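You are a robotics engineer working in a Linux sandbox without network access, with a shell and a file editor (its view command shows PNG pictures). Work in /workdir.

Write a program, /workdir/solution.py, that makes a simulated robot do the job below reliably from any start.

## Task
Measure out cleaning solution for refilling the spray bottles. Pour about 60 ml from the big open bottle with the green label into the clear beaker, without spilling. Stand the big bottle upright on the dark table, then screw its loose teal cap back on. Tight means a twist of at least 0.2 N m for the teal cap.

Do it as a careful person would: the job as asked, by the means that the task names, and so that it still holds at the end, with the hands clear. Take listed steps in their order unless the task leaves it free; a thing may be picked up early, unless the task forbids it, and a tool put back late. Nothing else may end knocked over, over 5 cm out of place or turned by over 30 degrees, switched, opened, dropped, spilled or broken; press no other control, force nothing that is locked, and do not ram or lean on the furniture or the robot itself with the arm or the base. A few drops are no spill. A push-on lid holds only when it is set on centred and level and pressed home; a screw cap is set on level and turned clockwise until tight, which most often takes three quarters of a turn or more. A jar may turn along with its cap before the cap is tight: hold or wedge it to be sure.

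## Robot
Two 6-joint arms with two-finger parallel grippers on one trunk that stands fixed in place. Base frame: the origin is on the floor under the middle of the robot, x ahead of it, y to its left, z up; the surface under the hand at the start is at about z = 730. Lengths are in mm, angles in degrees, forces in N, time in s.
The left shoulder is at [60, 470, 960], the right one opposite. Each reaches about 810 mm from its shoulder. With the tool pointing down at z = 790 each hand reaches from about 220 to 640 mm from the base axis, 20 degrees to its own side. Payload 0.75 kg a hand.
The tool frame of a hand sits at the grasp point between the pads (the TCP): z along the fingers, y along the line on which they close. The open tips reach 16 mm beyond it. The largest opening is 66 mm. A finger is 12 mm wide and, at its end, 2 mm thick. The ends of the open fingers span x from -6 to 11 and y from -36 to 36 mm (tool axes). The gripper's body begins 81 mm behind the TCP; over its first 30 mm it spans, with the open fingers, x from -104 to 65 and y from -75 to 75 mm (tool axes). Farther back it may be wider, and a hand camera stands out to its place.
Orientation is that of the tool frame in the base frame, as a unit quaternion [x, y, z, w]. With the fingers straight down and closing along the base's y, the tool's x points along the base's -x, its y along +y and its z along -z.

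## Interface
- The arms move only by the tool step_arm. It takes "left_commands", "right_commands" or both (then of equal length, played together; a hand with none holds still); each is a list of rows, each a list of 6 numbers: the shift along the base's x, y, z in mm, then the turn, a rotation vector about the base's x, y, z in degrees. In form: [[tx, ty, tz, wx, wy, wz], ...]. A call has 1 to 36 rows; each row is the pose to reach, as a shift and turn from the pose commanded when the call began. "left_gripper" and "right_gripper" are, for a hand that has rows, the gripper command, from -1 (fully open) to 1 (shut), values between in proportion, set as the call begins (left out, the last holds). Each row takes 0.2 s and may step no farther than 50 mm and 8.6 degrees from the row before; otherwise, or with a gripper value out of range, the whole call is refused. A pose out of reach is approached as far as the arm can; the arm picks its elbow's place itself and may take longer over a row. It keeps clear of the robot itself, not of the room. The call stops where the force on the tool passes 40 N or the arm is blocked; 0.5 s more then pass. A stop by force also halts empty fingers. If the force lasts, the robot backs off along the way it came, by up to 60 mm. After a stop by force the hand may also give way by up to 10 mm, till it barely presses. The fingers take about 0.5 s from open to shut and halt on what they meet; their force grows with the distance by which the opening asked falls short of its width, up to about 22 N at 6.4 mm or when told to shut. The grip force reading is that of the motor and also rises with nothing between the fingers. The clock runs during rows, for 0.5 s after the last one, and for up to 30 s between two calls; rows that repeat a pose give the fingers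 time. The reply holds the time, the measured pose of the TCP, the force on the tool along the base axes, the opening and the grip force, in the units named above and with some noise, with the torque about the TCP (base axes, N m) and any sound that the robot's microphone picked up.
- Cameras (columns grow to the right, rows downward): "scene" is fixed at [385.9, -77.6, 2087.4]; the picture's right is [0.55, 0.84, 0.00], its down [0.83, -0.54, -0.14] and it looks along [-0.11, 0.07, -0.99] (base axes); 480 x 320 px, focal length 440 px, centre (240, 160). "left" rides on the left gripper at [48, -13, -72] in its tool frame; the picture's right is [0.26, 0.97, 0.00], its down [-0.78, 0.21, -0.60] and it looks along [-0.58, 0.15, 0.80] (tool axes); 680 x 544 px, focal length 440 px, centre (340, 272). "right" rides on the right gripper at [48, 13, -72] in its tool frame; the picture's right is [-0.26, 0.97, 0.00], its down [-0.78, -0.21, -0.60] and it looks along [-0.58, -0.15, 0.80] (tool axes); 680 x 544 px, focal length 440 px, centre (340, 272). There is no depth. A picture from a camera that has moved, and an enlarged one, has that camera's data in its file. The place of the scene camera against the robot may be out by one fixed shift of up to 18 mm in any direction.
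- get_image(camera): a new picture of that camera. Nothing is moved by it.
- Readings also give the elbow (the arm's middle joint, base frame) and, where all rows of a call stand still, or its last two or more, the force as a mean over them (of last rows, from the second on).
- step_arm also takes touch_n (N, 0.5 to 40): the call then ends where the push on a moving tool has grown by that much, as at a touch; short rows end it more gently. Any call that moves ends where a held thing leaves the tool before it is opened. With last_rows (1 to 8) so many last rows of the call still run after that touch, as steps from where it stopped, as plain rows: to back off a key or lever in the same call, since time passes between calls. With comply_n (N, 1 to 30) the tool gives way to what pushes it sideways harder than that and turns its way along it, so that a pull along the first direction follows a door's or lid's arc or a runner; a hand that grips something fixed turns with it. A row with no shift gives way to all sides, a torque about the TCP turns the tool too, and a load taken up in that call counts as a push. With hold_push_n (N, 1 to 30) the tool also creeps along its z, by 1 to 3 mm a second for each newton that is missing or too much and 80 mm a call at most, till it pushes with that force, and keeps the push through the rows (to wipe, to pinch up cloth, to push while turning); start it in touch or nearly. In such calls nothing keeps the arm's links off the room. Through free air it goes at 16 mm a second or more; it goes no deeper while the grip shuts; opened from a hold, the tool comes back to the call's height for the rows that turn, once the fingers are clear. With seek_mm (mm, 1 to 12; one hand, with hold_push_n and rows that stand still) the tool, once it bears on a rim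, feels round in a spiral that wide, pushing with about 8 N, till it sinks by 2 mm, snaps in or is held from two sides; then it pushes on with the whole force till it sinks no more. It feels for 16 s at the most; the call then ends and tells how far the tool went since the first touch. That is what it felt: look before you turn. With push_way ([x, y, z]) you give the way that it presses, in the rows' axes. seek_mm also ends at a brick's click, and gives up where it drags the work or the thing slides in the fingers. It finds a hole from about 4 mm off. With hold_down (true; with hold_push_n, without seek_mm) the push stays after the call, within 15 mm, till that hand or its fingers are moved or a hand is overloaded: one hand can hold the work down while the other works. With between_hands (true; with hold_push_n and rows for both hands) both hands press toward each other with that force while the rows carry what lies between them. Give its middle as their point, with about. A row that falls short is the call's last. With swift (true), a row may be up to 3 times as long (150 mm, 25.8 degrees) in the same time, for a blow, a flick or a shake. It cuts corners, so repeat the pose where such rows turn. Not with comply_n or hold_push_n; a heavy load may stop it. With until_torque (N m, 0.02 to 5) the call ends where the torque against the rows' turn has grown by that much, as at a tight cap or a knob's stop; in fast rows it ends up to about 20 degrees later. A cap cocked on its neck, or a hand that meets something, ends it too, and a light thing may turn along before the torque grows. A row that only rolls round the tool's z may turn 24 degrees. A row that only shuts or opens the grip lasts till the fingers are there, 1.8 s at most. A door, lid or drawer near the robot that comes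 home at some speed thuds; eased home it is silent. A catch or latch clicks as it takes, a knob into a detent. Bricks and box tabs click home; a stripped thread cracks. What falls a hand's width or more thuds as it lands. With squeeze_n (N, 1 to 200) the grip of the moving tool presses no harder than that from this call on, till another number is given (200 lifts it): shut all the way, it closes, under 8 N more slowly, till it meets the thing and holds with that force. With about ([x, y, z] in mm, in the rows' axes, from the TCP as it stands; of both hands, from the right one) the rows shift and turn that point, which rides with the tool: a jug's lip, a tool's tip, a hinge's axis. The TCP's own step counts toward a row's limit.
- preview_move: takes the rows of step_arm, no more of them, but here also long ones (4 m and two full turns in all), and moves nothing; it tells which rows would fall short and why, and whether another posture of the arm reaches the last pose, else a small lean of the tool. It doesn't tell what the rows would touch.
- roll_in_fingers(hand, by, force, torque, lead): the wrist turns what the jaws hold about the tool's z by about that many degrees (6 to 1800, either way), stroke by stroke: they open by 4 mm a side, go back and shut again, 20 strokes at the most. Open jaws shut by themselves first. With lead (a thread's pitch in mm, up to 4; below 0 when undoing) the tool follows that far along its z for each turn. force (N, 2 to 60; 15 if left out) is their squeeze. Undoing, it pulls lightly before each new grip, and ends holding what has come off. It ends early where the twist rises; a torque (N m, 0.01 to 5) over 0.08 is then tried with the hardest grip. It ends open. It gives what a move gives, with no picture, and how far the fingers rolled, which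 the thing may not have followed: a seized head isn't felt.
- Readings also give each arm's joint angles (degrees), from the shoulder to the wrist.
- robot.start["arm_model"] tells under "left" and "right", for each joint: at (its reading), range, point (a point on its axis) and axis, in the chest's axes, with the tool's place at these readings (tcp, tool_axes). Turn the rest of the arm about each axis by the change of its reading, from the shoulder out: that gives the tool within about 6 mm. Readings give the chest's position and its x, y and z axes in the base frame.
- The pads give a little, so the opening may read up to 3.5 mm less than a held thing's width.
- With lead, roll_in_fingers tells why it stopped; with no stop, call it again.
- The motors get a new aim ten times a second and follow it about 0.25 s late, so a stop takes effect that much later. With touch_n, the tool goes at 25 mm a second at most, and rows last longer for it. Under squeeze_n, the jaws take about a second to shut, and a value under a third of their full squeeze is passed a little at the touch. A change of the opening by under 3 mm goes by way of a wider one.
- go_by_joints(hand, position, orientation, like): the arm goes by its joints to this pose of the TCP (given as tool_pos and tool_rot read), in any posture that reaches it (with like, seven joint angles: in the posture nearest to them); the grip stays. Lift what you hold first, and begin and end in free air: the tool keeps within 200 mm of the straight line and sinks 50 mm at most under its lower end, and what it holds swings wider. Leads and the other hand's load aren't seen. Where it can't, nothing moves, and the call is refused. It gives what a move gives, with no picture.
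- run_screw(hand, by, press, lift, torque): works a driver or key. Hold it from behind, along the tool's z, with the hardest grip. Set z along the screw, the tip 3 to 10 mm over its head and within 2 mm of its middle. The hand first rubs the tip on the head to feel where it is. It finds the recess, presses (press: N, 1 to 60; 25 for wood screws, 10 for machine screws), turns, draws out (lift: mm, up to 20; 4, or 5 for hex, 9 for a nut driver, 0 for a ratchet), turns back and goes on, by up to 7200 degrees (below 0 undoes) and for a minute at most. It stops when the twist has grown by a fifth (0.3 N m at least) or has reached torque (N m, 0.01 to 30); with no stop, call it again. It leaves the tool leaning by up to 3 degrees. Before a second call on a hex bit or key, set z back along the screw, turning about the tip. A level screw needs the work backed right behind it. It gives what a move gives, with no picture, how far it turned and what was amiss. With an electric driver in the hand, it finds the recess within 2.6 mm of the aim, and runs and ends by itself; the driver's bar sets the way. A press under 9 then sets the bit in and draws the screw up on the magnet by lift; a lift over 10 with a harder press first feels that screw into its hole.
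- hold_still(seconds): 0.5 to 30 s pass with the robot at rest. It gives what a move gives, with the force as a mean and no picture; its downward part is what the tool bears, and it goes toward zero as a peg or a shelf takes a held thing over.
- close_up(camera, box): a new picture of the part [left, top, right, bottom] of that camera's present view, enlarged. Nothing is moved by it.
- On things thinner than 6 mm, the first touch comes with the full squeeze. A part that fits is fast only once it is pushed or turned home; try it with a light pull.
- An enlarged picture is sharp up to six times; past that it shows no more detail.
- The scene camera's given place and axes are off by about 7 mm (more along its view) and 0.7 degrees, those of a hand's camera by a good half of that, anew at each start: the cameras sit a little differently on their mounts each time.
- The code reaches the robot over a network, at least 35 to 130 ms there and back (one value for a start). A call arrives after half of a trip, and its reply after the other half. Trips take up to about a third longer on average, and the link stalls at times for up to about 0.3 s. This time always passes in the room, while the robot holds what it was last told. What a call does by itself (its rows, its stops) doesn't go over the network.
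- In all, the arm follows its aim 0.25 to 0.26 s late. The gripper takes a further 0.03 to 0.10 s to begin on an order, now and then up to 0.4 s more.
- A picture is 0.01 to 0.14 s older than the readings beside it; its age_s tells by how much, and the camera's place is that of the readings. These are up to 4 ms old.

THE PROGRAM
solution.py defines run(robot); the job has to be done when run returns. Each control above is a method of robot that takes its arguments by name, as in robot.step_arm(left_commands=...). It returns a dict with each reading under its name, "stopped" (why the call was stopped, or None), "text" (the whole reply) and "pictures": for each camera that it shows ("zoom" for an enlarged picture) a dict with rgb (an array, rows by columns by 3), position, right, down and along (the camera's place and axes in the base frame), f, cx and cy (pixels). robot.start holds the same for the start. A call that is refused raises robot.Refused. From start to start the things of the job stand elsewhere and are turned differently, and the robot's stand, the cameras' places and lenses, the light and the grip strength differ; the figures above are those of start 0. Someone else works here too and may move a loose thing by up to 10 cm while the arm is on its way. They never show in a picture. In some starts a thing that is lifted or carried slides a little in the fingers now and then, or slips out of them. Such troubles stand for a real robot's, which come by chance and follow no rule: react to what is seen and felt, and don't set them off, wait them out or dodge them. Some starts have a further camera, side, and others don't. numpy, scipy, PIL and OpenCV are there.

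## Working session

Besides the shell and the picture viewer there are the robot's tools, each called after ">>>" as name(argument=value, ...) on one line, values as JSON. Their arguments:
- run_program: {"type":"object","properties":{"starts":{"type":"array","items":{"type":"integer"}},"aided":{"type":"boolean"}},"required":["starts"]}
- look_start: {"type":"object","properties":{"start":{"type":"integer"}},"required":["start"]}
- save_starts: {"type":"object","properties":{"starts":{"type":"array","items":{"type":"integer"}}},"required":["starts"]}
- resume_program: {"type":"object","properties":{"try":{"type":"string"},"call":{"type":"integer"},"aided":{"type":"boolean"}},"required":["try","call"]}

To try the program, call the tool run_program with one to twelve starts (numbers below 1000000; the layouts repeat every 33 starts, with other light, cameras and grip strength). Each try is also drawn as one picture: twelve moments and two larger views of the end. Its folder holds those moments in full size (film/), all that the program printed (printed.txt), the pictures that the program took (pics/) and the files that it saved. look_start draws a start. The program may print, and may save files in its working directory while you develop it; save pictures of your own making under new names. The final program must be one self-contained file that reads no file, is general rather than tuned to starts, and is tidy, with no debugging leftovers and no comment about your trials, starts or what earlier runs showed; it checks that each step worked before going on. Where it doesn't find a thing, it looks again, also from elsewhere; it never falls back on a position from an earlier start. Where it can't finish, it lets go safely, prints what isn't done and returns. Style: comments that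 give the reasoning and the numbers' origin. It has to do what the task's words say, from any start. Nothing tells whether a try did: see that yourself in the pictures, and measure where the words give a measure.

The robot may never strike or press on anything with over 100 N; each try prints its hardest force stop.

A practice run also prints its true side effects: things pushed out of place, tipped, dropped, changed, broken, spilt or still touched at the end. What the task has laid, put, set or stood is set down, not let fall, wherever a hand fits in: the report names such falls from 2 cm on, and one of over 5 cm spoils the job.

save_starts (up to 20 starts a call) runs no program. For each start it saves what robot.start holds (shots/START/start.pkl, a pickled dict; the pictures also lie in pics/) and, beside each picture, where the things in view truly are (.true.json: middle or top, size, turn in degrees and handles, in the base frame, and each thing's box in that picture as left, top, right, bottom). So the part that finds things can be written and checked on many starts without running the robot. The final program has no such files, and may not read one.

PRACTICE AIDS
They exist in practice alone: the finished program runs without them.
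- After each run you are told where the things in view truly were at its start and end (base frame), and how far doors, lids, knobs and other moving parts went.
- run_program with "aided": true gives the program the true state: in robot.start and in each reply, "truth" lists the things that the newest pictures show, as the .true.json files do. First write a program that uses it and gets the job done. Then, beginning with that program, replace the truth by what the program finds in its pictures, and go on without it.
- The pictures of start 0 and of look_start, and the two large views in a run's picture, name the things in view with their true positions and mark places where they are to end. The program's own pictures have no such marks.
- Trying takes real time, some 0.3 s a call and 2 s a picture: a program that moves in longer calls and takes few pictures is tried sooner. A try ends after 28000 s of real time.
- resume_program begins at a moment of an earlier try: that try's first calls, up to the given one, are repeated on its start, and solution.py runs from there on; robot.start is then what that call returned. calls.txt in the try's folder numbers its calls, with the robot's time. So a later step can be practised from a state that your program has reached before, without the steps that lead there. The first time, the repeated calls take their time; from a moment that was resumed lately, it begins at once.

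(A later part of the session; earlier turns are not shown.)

>>> run_program(starts=[217,218,219,220,221,222,223])

```text
start 217: the program ran to its end; ended at 361 s after 319 calls; force stops 0; side effects: none; picture: runs/040_start217/film.png
truly, at the start (base frame, mm): solution bottle middle [409.0, -52.0, 808.0], turned 8.0 degrees; lab beaker middle [585.0, -48.0, 777.0], turned -93.0 degrees; dark table top [700.0, 92.0, 730.0], turned 180.0 degrees; flip lid of the solution bottle middle [419.0, -200.0, 750.0], turned to -0.0 degrees (shut 0.0, open 150.0); white spray button middle [532.0, -355.0, 839.0], slid to -0.0 (shut 0.0, open 5.0); teal cap middle [419.0, -200.0, 740.0], turned 180.0 degrees; white spray head middle [532.0, -355.0, 807.0], turned 70.0 degrees; white-topped spray bottle middle [532.0, -355.0, 777.0], turned 70.0 degrees; dip tube of the white head middle [531.0, -351.0, 756.0], turned to -0.1 degrees (shut -32.0, open 32.0); pink spray button middle [602.0, -381.0, 837.0], slid to -0.0 (shut 0.0, open 5.0); pink spray head middle [602.0, -381.0, 805.0], turned -140.0 degrees; purple spray button middle [659.0, -373.0, 837.0], slid to -0.0 (shut 0.0, open 5.0); pink-topped spray bottle middle [602.0, -381.0, 776.0], turned -140.0 degrees; purple spray head middle [659.0, -373.0, 805.0], turned -30.0 degrees; dip tube of the pink head middle [605.0, -380.0, 756.0], turned to -0.1 degrees (shut -32.0, open 32.0); purple-topped spray bottle middle [659.0, -373.0, 776.0], turned -30.0 degrees
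truly, at the end (base frame, mm): solution bottle middle [335.0, -47.0, 808.0], turned 18.0 degrees; lab beaker middle [585.0, -48.0, 777.0], turned -93.0 degrees; dark table top [700.0, 92.0, 730.0], turned 180.0 degrees; white spray button middle [532.0, -355.0, 839.0], slid to -0.0 (shut 0.0, open 5.0); blue spray button middle [570.0, 450.0, 837.0], slid to -0.0 (shut 0.0, open 5.0); white spray head middle [532.0, -355.0, 807.0], turned 70.0 degrees; blue spray head middle [570.0, 450.0, 805.0], turned 0.0 degrees; pink spray button middle [602.0, -381.0, 837.0], slid to -0.0 (shut 0.0, open 5.0); pink spray head middle [602.0, -381.0, 805.0], turned -140.0 degrees; white-topped spray bottle middle [532.0, -355.0, 777.0], turned 70.0 degrees; blue-topped spray bottle middle [570.0, 450.0, 776.0], turned 0.0 degrees; dip tube of the white head middle [531.0, -351.0, 756.0], turned to -0.1 degrees (shut -32.0, open 32.0)
truly, parts that move: flip lid of the solution bottle turns from 0 (shut) to 150 (open) degrees: -0 at the start, -0 to -0 on the way, -0 at the end; white spray button slides from 0 (shut) to 5 (open) mm: -0 at the start, -0 to -0 on the way, -0 at the end; dip tube of the white head turns from -32 (shut) to 32 (open) degrees: -0.1 at the start, -0.1 to -0.1 on the way, -0.1 at the end; pink spray button slides from 0 (shut) to 5 (open) mm: -0 at the start, -0 to -0 on the way, -0 at the end; purple spray button slides from 0 (shut) to 5 (open) mm: -0 at the start, -0 to -0 on the way, -0 at the end; dip tube of the pink head turns from -32 (shut) to 32 (open) degrees: -0.1 at the start, -0.1 to -0.1 on the way, -0.1 at the end; blue spray button slides from 0 (shut) to 5 (open) mm: -0 at the start, -0 to -0 on the way, -0 at the end; green spray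 button slides from 0 (shut) to 5 (open) mm: -0 at the start, -0 to -0 on the way, -0 at the end
Done: 57 ml are in the beaker, and the bottle stands capped.
END t 360.5 calls 320

start 218: the program ran to its end; ended at 350 s after 315 calls; force stops 0; side effects: none; picture: runs/040_start218/film.png
truly, at the start (base frame, mm): solution bottle middle [575.0, -174.0, 808.0], turned -95.0 degrees; lab beaker middle [449.0, 28.0, 777.0], turned 43.0 degrees; dark table top [650.0, 92.0, 730.0], turned -180.0 degrees; white spray button middle [512.0, -421.0, 839.0], slid to -0.0 (shut 0.0, open 5.0); white spray head middle [512.0, -421.0, 807.0], turned 70.0 degrees; flip lid of the solution bottle middle [400.0, -266.0, 750.0], turned to -0.0 degrees (shut 0.0, open 150.0); teal cap middle [400.0, -266.0, 740.0], turned -180.0 degrees; pink spray button middle [583.0, -448.0, 837.0], slid to -0.0 (shut 0.0, open 5.0); white-topped spray bottle middle [512.0, -421.0, 777.0], turned 70.0 degrees; pink spray head middle [583.0, -448.0, 805.0], turned -140.0 degrees; dip tube of the white head middle [511.0, -417.0, 756.0], turned to -0.1 degrees (shut -32.0, open 32.0); purple spray button middle [639.0, -439.0, 837.0], slid to -0.0 (shut 0.0, open 5.0); purple spray head middle [639.0, -439.0, 805.0], turned -30.0 degrees; pink-topped spray bottle middle [583.0, -448.0, 776.0], turned -140.0 degrees; dip tube of the pink head middle [586.0, -446.0, 756.0], turned to -0.1 degrees (shut -32.0, open 32.0); purple-topped spray bottle middle [639.0, -439.0, 776.0], turned -30.0 degrees
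truly, at the end (base frame, mm): solution bottle middle [334.0, -65.0, 808.0], turned -6.0 degrees; lab beaker middle [449.0, 28.0, 777.0], turned 43.0 degrees; dark table top [650.0, 92.0, 730.0], turned -180.0 degrees; white spray button middle [512.0, -421.0, 839.0], slid to -0.0 (shut 0.0, open 5.0); white spray head middle [512.0, -421.0, 807.0], turned 70.0 degrees; pink spray button middle [583.0, -448.0, 837.0], slid to -0.0 (shut 0.0, open 5.0); white-topped spray bottle middle [512.0, -421.0, 777.0], turned 70.0 degrees; pink spray head middle [583.0, -448.0, 805.0], turned -140.0 degrees; dip tube of the white head middle [511.0, -417.0, 756.0], turned to -0.1 degrees (shut -32.0, open 32.0); purple spray button middle [639.0, -439.0, 837.0], slid to -0.0 (shut 0.0, open 5.0); pink-topped spray bottle middle [583.0, -448.0, 776.0], turned -140.0 degrees; purple spray head middle [639.0, -439.0, 805.0], turned -30.0 degrees
truly, parts that move: white spray button slides from 0 (shut) to 5 (open) mm: -0 at the start, -0 to -0 on the way, -0 at the end; flip lid of the solution bottle turns from 0 (shut) to 150 (open) degrees: -0 at the start, -0 to -0 on the way, -0 at the end; pink spray button slides from 0 (shut) to 5 (open) mm: -0 at the start, -0 to -0 on the way, -0 at the end; dip tube of the white head turns from -32 (shut) to 32 (open) degrees: -0.1 at the start, -0.1 to -0.1 on the way, -0.1 at the end; purple spray button slides from 0 (shut) to 5 (open) mm: -0 at the start, -0 to -0 on the way, -0 at the end; dip tube of the pink head turns from -32 (shut) to 32 (open) degrees: -0.1 at the start, -0.1 to -0.1 on the way, -0.1 at the end; blue spray button slides from 0 (shut) to 5 (open) mm: -0 at the start, -0 to -0 on the way, -0 at the end;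 green spray button slides from 0 (shut) to 5 (open) mm: -0 at the start, -0 to -0 on the way, -0 at the end
Done: 57 ml are in the beaker, and the bottle stands capped.
END t 350.0 calls 315

start 219: the program ran to its end; ended at 527 s after 436 calls; force stops 0; side effects: none; picture: runs/040_start219/film.png
truly, at the start (base frame, mm): solution bottle middle [405.0, -54.0, 808.0], turned -172.0 degrees; lab beaker middle [293.0, 114.0, 777.0], turned -128.0 degrees; dark table top [650.0, 92.0, 730.0], turned -180.0 degrees; white spray button middle [387.0, -355.0, 839.0], slid to -0.0 (shut 0.0, open 5.0); flip lid of the solution bottle middle [274.0, -200.0, 750.0], turned to -0.0 degrees (shut 0.0, open 150.0); white spray head middle [387.0, -355.0, 807.0], turned 70.0 degrees; pink spray head middle [457.0, -381.0, 805.0], turned -140.0 degrees; white-topped spray bottle middle [387.0, -355.0, 777.0], turned 70.0 degrees; dip tube of the white head middle [386.0, -351.0, 756.0], turned to -0.1 degrees (shut -32.0, open 32.0); purple spray button middle [514.0, -373.0, 837.0], slid to -0.0 (shut 0.0, open 5.0); purple spray head middle [514.0, -373.0, 805.0], turned -30.0 degrees; pink-topped spray bottle middle [457.0, -381.0, 776.0], turned -140.0 degrees; purple-topped spray bottle middle [514.0, -373.0, 776.0], turned -30.0 degrees; dip tube of the purple head middle [510.0, -374.0, 756.0], turned to -0.1 degrees (shut -32.0, open 32.0)
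truly, at the end (base frame, mm): solution bottle middle [352.0, -72.0, 808.0], turned -170.0 degrees; lab beaker middle [293.0, 114.0, 777.0], turned -128.0 degrees; white spray button middle [387.0, -355.0, 839.0], slid to -0.0 (shut 0.0, open 5.0); white spray head middle [387.0, -355.0, 807.0], turned 70.0 degrees; pink spray button middle [457.0, -381.0, 837.0], slid to -0.0 (shut 0.0, open 5.0); pink spray head middle [457.0, -381.0, 805.0], turned -140.0 degrees; purple spray button middle [514.0, -373.0, 837.0], slid to -0.0 (shut 0.0, open 5.0); white-topped spray bottle middle [387.0, -355.0, 777.0], turned 70.0 degrees; purple spray head middle [514.0, -373.0, 805.0], turned -30.0 degrees; dip tube of the white head middle [386.0, -351.0, 756.0], turned to -0.1 degrees (shut -32.0, open 32.0); pink-topped spray bottle middle [457.0, -381.0, 776.0], turned -140.0 degrees; dip tube of the pink head middle [460.0, -379.0, 756.0], turned to -0.1 degrees (shut -32.0, open 32.0); purple-topped spray bottle middle [514.0, -373.0, 776.0], turned -30.0 degrees; dip tube of the purple head middle [510.0, -374.0, 756.0], turned to -0.1 degrees (shut -32.0, open 32.0)
truly, parts that move: white spray button slides from 0 (shut) to 5 (open) mm: -0 at the start, -0 to -0 on the way, -0 at the end; flip lid of the solution bottle turns from 0 (shut) to 150 (open) degrees: -0 at the start, -0 to -0 on the way, -0 at the end; dip tube of the white head turns from -32 (shut) to 32 (open) degrees: -0.1 at the start, -0.1 to -0.1 on the way, -0.1 at the end; purple spray button slides from 0 (shut) to 5 (open) mm: -0 at the start, -0 to -0 on the way, -0 at the end; dip tube of the purple head turns from -32 (shut) to 32 (open) degrees: -0.1 at the start, -0.1 to -0.1 on the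 way, -0.1 at the end; green spray button slides from 0 (shut) to 5 (open) mm: -0 at the start, -0 to -0 on the way, -0 at the end; pink spray button slides from 0 (shut) to 5 (open) mm: -0 at the start, -0 to -0 on the way, -0 at the end; dip tube of the pink head turns from -32 (shut) to 32 (open) degrees: -0.1 at the start, -0.1 to -0.1 on the way, -0.1 at the end
Done: 54 ml are in the beaker, and the bottle stands capped.
END t 527.2 calls 437

start 220: the program ran to its end; ended at 350 s after 318 calls; force stops 0; side effects: none; picture: runs/040_start220/film.png
truly, at the start (base frame, mm): solution bottle middle [358.0, -26.0, 808.0], turned -93.0 degrees; lab beaker middle [527.0, 71.0, 777.0], turned 7.0 degrees; dark table top [600.0, 92.0, 730.0], turned -180.0 degrees; flip lid of the solution bottle middle [391.0, -200.0, 750.0], turned to -0.0 degrees (shut 0.0, open 150.0); teal cap middle [391.0, -200.0, 740.0], turned -180.0 degrees; white spray button middle [504.0, -355.0, 839.0], slid to -0.0 (shut 0.0, open 5.0); white spray head middle [504.0, -355.0, 807.0], turned 70.0 degrees; white-topped spray bottle middle [504.0, -355.0, 777.0], turned 70.0 degrees; dip tube of the white head middle [503.0, -351.0, 756.0], turned to -0.1 degrees (shut -32.0, open 32.0); pink spray button middle [574.0, -381.0, 837.0], slid to -0.0 (shut 0.0, open 5.0); pink spray head middle [574.0, -381.0, 805.0], turned -140.0 degrees; purple spray button middle [630.0, -373.0, 837.0], slid to -0.0 (shut 0.0, open 5.0); pink-topped spray bottle middle [574.0, -381.0, 776.0], turned -140.0 degrees; purple spray head middle [630.0, -373.0, 805.0], turned -30.0 degrees; dip tube of the pink head middle [577.0, -379.0, 756.0], turned to -0.1 degrees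 (shut -32.0, open 32.0)
truly, at the end (base frame, mm): solution bottle middle [307.0, -49.0, 808.0], turned -100.0 degrees; lab beaker middle [527.0, 71.0, 777.0], turned 7.0 degrees; dark table top [600.0, 92.0, 730.0], turned -180.0 degrees; blue spray button middle [470.0, 450.0, 837.0], slid to -0.0 (shut 0.0, open 5.0); blue spray head middle [470.0, 450.0, 805.0], turned 0.0 degrees; white spray button middle [504.0, -355.0, 839.0], slid to -0.0 (shut 0.0, open 5.0); blue-topped spray bottle middle [470.0, 450.0, 776.0], turned 0.0 degrees; white spray head middle [504.0, -355.0, 807.0], turned 70.0 degrees; pink spray button middle [574.0, -381.0, 837.0], slid to -0.0 (shut 0.0, open 5.0); pink spray head middle [574.0, -381.0, 805.0], turned -140.0 degrees; white-topped spray bottle middle [504.0, -355.0, 777.0], turned 70.0 degrees; dip tube of the white head middle [503.0, -351.0, 756.0], turned to -0.1 degrees (shut -32.0, open 32.0); green-topped spray bottle middle [580.0, 470.0, 777.0], turned -120.0 degrees; purple spray button middle [630.0, -373.0, 837.0], slid to -0.0 (shut 0.0, open 5.0); pink-topped spray bottle middle [574.0, -381.0, 776.0], turned -140.0 degrees
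truly, parts that move: flip lid of the solution bottle turns from 0 (shut) to 150 (open) degrees: -0 at the start, -0 to -0 on the way, -0 at the end; white spray button slides from 0 (shut) to 5 (open) mm: -0 at the start, -0 to -0 on the way, -0 at the end; dip tube of the white head turns from -32 (shut) to 32 (open) degrees: -0.1 at the start, -0.1 to -0.1 on the way, -0.1 at the end; pink spray button slides from 0 (shut) to 5 (open) mm: -0 at the start, -0 to -0 on the way, -0 at the end; purple spray button slides from 0 (shut) to 5 (open) mm: -0 at the start, -0 to -0 on the way, -0 at the end; dip tube of the pink head turns from -32 (shut) to 32 (open) degrees: -0.1 at the start, -0.1 to -0.1 on the way, -0.1 at the end; blue spray button slides from 0 (shut) to 5 (open) mm: -0 at the start, -0 to -0 on the way, -0 at the end; green spray button slides from 0 (shut) to 5 (open) mm: -0 at the start, -0 to -0 on the way, -0 at the end
Done: 57 ml are in the beaker, and the bottle stands capped.
END t 349.7 calls 319

start 221: the program ran to its end; ended at 354 s after 317 calls; force stops 0; side effects: none; picture: runs/040_start221/film.png
truly, at the start (base frame, mm): solution bottle middle [450.0, -38.0, 808.0], turned 50.0 degrees; lab beaker middle [592.0, 30.0, 777.0], turned -114.0 degrees; dark table top [650.0, 92.0, 730.0], turned 180.0 degrees; flip lid of the solution bottle middle [439.0, -200.0, 750.0], turned to -0.0 degrees (shut 0.0, open 150.0); teal cap middle [439.0, -200.0, 740.0], turned 180.0 degrees; white spray button middle [551.0, -355.0, 839.0], slid to -0.0 (shut 0.0, open 5.0); white spray head middle [551.0, -355.0, 807.0], turned 70.0 degrees
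truly, at the end (base frame, mm): solution bottle middle [337.0, -71.0, 808.0], turned 27.0 degrees; lab beaker middle [592.0, 30.0, 777.0], turned -114.0 degrees; dark table top [650.0, 92.0, 730.0], turned 180.0 degrees; blue spray button middle [520.0, 450.0, 837.0], slid to -0.0 (shut 0.0, open 5.0); blue spray head middle [520.0, 450.0, 805.0], turned 0.0 degrees; white spray button middle [551.0, -355.0, 839.0], slid to -0.0 (shut 0.0, open 5.0); white spray head middle [551.0, -355.0, 807.0], turned 70.0 degrees; blue-topped spray bottle middle [520.0, 450.0, 776.0], turned 0.0 degrees; pink spray button middle [621.0, -381.0, 837.0], slid to -0.0 (shut 0.0, open 5.0); green spray button middle [630.0, 470.0, 839.0], slid to -0.0 (shut 0.0, open 5.0); white-topped spray bottle middle [551.0, -355.0, 777.0], turned 70.0 degrees; pink spray head middle [621.0, -381.0, 805.0], turned -140.0 degrees; green spray head middle [630.0, 470.0, 807.0], turned -120.0 degrees; dip tube of the white head middle [550.0, -351.0, 756.0], turned to -0.1 degrees (shut -32.0, open 32.0)
truly, parts that move: flip lid of the solution bottle turns from 0 (shut) to 150 (open) degrees: -0 at the start, -0 to -0 on the way, -0 at the end; white spray button slides from 0 (shut) to 5 (open) mm: -0 at the start, -0 to -0 on the way, -0 at the end; blue spray button slides from 0 (shut) to 5 (open) mm: -0 at the start, -0 to -0 on the way, -0 at the end; green spray button slides from 0 (shut) to 5 (open) mm: -0 at the start, -0 to -0 on the way, -0 at the end; pink spray button slides from 0 (shut) to 5 (open) mm: -0 at the start, -0 to -0 on the way, -0 at the end; dip tube of the white head turns from -32 (shut) to 32 (open) degrees: -0.1 at the start, -0.1 to -0.1 on the way, -0.1 at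 the end; dip tube of the green head turns from -32 (shut) to 32 (open) degrees: -0.1 at the start, -0.1 to -0.1 on the way, -0.1 at the end; purple spray button slides from 0 (shut) to 5 (open) mm: -0 at the start, -0 to -0 on the way, -0 at the end
Done: 55 ml are in the beaker, and the bottle stands capped.
END t 353.8 calls 318

start 222: the program ran to its end; ended at 346 s after 311 calls; force stops 0; side effects: none; picture: runs/040_start222/film.png
truly, at the start (base frame, mm): solution bottle middle [447.0, -220.0, 808.0], turned -177.0 degrees; lab beaker middle [468.0, 8.0, 777.0], turned 70.0 degrees; dark table top [650.0, 92.0, 730.0], turned -180.0 degrees; white spray button middle [512.0, -457.0, 839.0], slid to -0.0 (shut 0.0, open 5.0); flip lid of the solution bottle middle [400.0, -302.0, 750.0], turned to -0.0 degrees (shut 0.0, open 150.0); white spray head middle [512.0, -457.0, 807.0], turned 70.0 degrees; teal cap middle [400.0, -302.0, 740.0], turned -180.0 degrees; pink spray button middle [583.0, -484.0, 837.0], slid to -0.0 (shut 0.0, open 5.0); white-topped spray bottle middle [512.0, -457.0, 777.0], turned 70.0 degrees; pink spray head middle [583.0, -484.0, 805.0], turned -140.0 degrees; dip tube of the white head middle [511.0, -453.0, 756.0], turned to -0.1 degrees (shut -32.0, open 32.0)
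truly, at the end (base frame, mm): solution bottle middle [323.0, -69.0, 808.0], turned -111.0 degrees; lab beaker middle [468.0, 8.0, 777.0], turned 70.0 degrees; dark table top [650.0, 92.0, 730.0], turned -180.0 degrees; white spray button middle [512.0, -457.0, 839.0], slid to -0.0 (shut 0.0, open 5.0); white spray head middle [512.0, -457.0, 807.0], turned 70.0 degrees; pink spray button middle [583.0, -484.0, 837.0], slid to -0.0 (shut 0.0, open 5.0); white-topped spray bottle middle [512.0, -457.0, 777.0], turned 70.0 degrees; pink spray head middle [583.0, -484.0, 805.0], turned -140.0 degrees; dip tube of the white head middle [511.0, -453.0, 756.0], turned to -0.1 degrees (shut -32.0, open 32.0); purple spray button middle [639.0, -475.0, 837.0], slid to -0.0 (shut 0.0, open 5.0); pink-topped spray bottle middle [583.0, -484.0, 776.0], turned -140.0 degrees; purple spray head middle [639.0, -475.0, 805.0], turned -30.0 degrees
truly, parts that move: white spray button slides from 0 (shut) to 5 (open) mm: -0 at the start, -0 to -0 on the way, -0 at the end; flip lid of the solution bottle turns from 0 (shut) to 150 (open) degrees: -0 at the start, -0 to -0 on the way, -0 at the end; pink spray button slides from 0 (shut) to 5 (open) mm: -0 at the start, -0 to -0 on the way, -0 at the end; dip tube of the white head turns from -32 (shut) to 32 (open) degrees: -0.1 at the start, -0.1 to -0.1 on the way, -0.1 at the end; green spray button slides from 0 (shut) to 5 (open) mm: -0 at the start, -0 to -0 on the way, -0 at the end; purple spray button slides from 0 (shut) to 5 (open) mm: -0 at the start, -0 to -0 on the way, -0 at the end; dip tube of the green head turns from -32 (shut) to 32 (open) degrees: -0.1 at the start, -0.1 to -0.1 on the way, -0.1 at the end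; blue spray button slides from 0 (shut) to 5 (open) mm: -0 at the start, -0 to -0 on the way, -0 at the end
Done: 59 ml are in the beaker, and the bottle stands capped.
END t 346.0 calls 312

start 223: the program ran to its end; ended at 667 s after 535 calls; force stops 0; side effects: none; picture: runs/040_start223/film.png
truly, at the start (base frame, mm): solution bottle middle [509.0, 19.0, 808.0], turned -78.0 degrees; lab beaker middle [634.0, 112.0, 777.0], turned 113.0 degrees; dark table top [650.0, 92.0, 730.0], turned -180.0 degrees; blue spray button middle [520.0, 450.0, 837.0], slid to -0.0 (shut 0.0, open 5.0); flip lid of the solution bottle middle [515.0, -200.0, 750.0], turned to -0.0 degrees (shut 0.0, open 150.0); blue spray head middle [520.0, 450.0, 805.0], turned 0.0 degrees; teal cap middle [515.0, -200.0, 740.0], turned -180.0 degrees
truly, at the end (base frame, mm): solution bottle middle [327.0, -74.0, 808.0], turned 0.0 degrees; lab beaker middle [634.0, 112.0, 777.0], turned 113.0 degrees; dark table top [650.0, 92.0, 730.0], turned -180.0 degrees; blue spray button middle [520.0, 450.0, 837.0], slid to -0.0 (shut 0.0, open 5.0); blue spray head middle [520.0, 450.0, 805.0], turned 0.0 degrees; blue-topped spray bottle middle [520.0, 450.0, 776.0], turned 0.0 degrees; white spray button middle [627.0, -355.0, 839.0], slid to -0.0 (shut 0.0, open 5.0); flip lid of the solution bottle middle [327.0, -74.0, 893.0], turned to -0.0 degrees (shut 0.0, open 150.0)
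truly, parts that move: blue spray button slides from 0 (shut) to 5 (open) mm: -0 at the start, -0 to -0 on the way, -0 at the end; flip lid of the solution bottle turns from 0 (shut) to 150 (open) degrees: -0 at the start, -0 to -0 on the way, -0 at the end; white spray button slides from 0 (shut) to 5 (open) mm: -0 at the start, -0 to -0 on the way, -0 at the end; dip tube of the green head turns from -32 (shut) to 32 (open) degrees: -0.1 at the start, -0.1 to -0.1 on the way, -0.1 at the end; green spray button slides from 0 (shut) to 5 (open) mm: -0 at the start, -0 to -0 on the way, -0 at the end; dip tube of the white head turns from -32 (shut) to 32 (open) degrees: -0.1 at the start, -0.1 to -0.1 on the way, -0.1 at the end; pink spray button slides from 0 (shut) to 5 (open) mm: -0 at the start, -0 to -0 on the way, -0 at the end; dip tube of the pink head turns from -32 (shut) to 32 (open) degrees: -0.1 at the start, -0.1 to -0.1 on the way, -0.1 at the end
Attempt 1: the bottle has slipped out of the left hand
Done: 55 ml are in the beaker, and the bottle stands capped.
END t 666.2 calls 536
```

```bash
cd /workdir && python3 dev/sm.py 040 2>&1 | tail -80
```

```text
217 | POUR r-1 r23.73 [330.-45. | mouth [0, 1, -12]0.43 | mouth [-1, -1, 1]0.41 | mouth [0, 0, 0]0.43 | ml 57.47 | CAP right -90.0 held | slid 1.66 | seat x1 held[-2.22, -0.59, 1.04, 0.76] turned 450.0 tw [0.06, 0.27, 0.28, 0.33, 0.4] firm 2.0 | low {'bottle': 0.42, 'cap': 0.66, 'beaker': 0.71}
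218 | POUR r-1 r15.21 [330.-70. | mouth [3, 1, 1]0.41 | mouth [0, 0, 0]0.45 | mouth [-1, 0, 0]0.4 | ml 56.79 | CAP right 90.0 held | slid 0.55 | jump go_by_joints was refused: it found no way there; nothing moved | seat x1 held[-0.15, -0.15, -2.96, 0.79] turned 450.0 tw [0.05, 0.09, 0.32, 0.39, 0.47] firm 2.0 | low {'bottle': 0.4, 'cap': 0.61, 'beaker': 0.66}
219 | POUR r-1 r24.65 [355.-70. | mouth [-1, 1, -14]0.39 | mouth [0, 0, 1]0.39 | mouth [0, 0, 0]0.38 | ml 54.07 | CAP right -90.0 held | slid 3.25 | slid 4.05 | slid -2.64 | seat x14 held[-3.11, -1.48, 1.33, 0.46] turned 735.0 tw [0.04, 0.17, 0.34, 0.35, 0.41] firm 2.0 | low {'bottle': 0.42, 'cap': 0.64, 'beaker': 0.68}
220 | POUR l1 r24.66 [305.-45. | mouth [4, 0, 2]0.5 | mouth [-1, 0, 0]0.48 | mouth [0, 0, 0]0.45 | ml 56.79 | put [ 1.41 -0.87  4.52] | CAP right -90.0 held | slid -2.36 | seat x1 held[0.89, -0.15, -5.93, 0.72] turned 450.0 tw [0.08, 0.09, 0.3, 0.36, 0.48] firm 2.0 | low {'bottle': 0.45, 'cap': 0.61, 'beaker': 0.64}
221 | POUR l1 r16.06 [330.-70. | mouth [1, 0, 2]0.52 | mouth [-1, 1, 0]0.52 | mouth [0, 0, 0]0.46 | ml 55.43 | CAP right 90.0 held | slid 3.13 | seat x1 held[0.44, -0.3, -4.0, 0.78] turned 450.0 tw [0.08, 0.24, 0.31, 0.34, 0.41] firm 2.0 | low {'bottle': 0.44, 'cap': 0.63, 'beaker': 0.68}
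222 | POUR r-1 r21.01 [330.-70. | mouth [3, -1, 0]0.43 | mouth [0, 0, 1]0.42 | mouth [0, 0, 0]0.4 | ml 58.83 | CAP right -75.0 held | slid 0.85 | seat x1 held[-0.59, -0.44, -1.33, 0.8] turned 450.0 tw [0.11, 0.23, 0.36, 0.38, 0.48] firm 2.0 | low {'bottle': 0.42, 'cap': 0.65, 'beaker': 0.69}
223 | move bottle SideGrasp right[330, -70] | POUR l1 r12.74 [330.-70. | FAILURE 142 the bottle has slipped out of the left hand | POUR l1 r10.47 [330.-70. | mouth [3, 1, -1]0.49 | mouth [1, 0, 0]0.47 | mouth [0, -1, 0]0.52 | ml 47.95 | mouth [0, 1, 0]0.54 | ml 55.43 | move cap right [[350, -270] | CAP right 90.0 held | slid 0.87 | seat x2 held[-1.04, -0.59, -0.44, 0.77] turned 460.0 tw [0.29, 0.25, 0.31, 0.39, 0.42] firm 2.0 | low {'bottle': 0.45, 'cap': 0.63, 'beaker': 0.58}
```

```bash
cd /workdir && ls runs | tail -20; wc -l src/*
```

```text
037_start176
038_start198
038_start199
038_start200
038_start208
038_start210
038_start211
039_start212
039_start213
039_start214
039_start215
039_start216
039_start241
040_start217
040_start218
040_start219
040_start220
040_start221
040_start222
040_start223
  126 src/10_geometry.py
   49 src/15_things.py
  334 src/20_arm.py
  209 src/30_calibration.py
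   39 src/40_survey.py
  127 src/50_finding.py
   68 src/55_outline.py
  128 src/60_table.py
  265 src/70_grasps.py
  223 src/80_pour.py
  121 src/85_cap.py
  245 src/90_job.py
 1934 total
```

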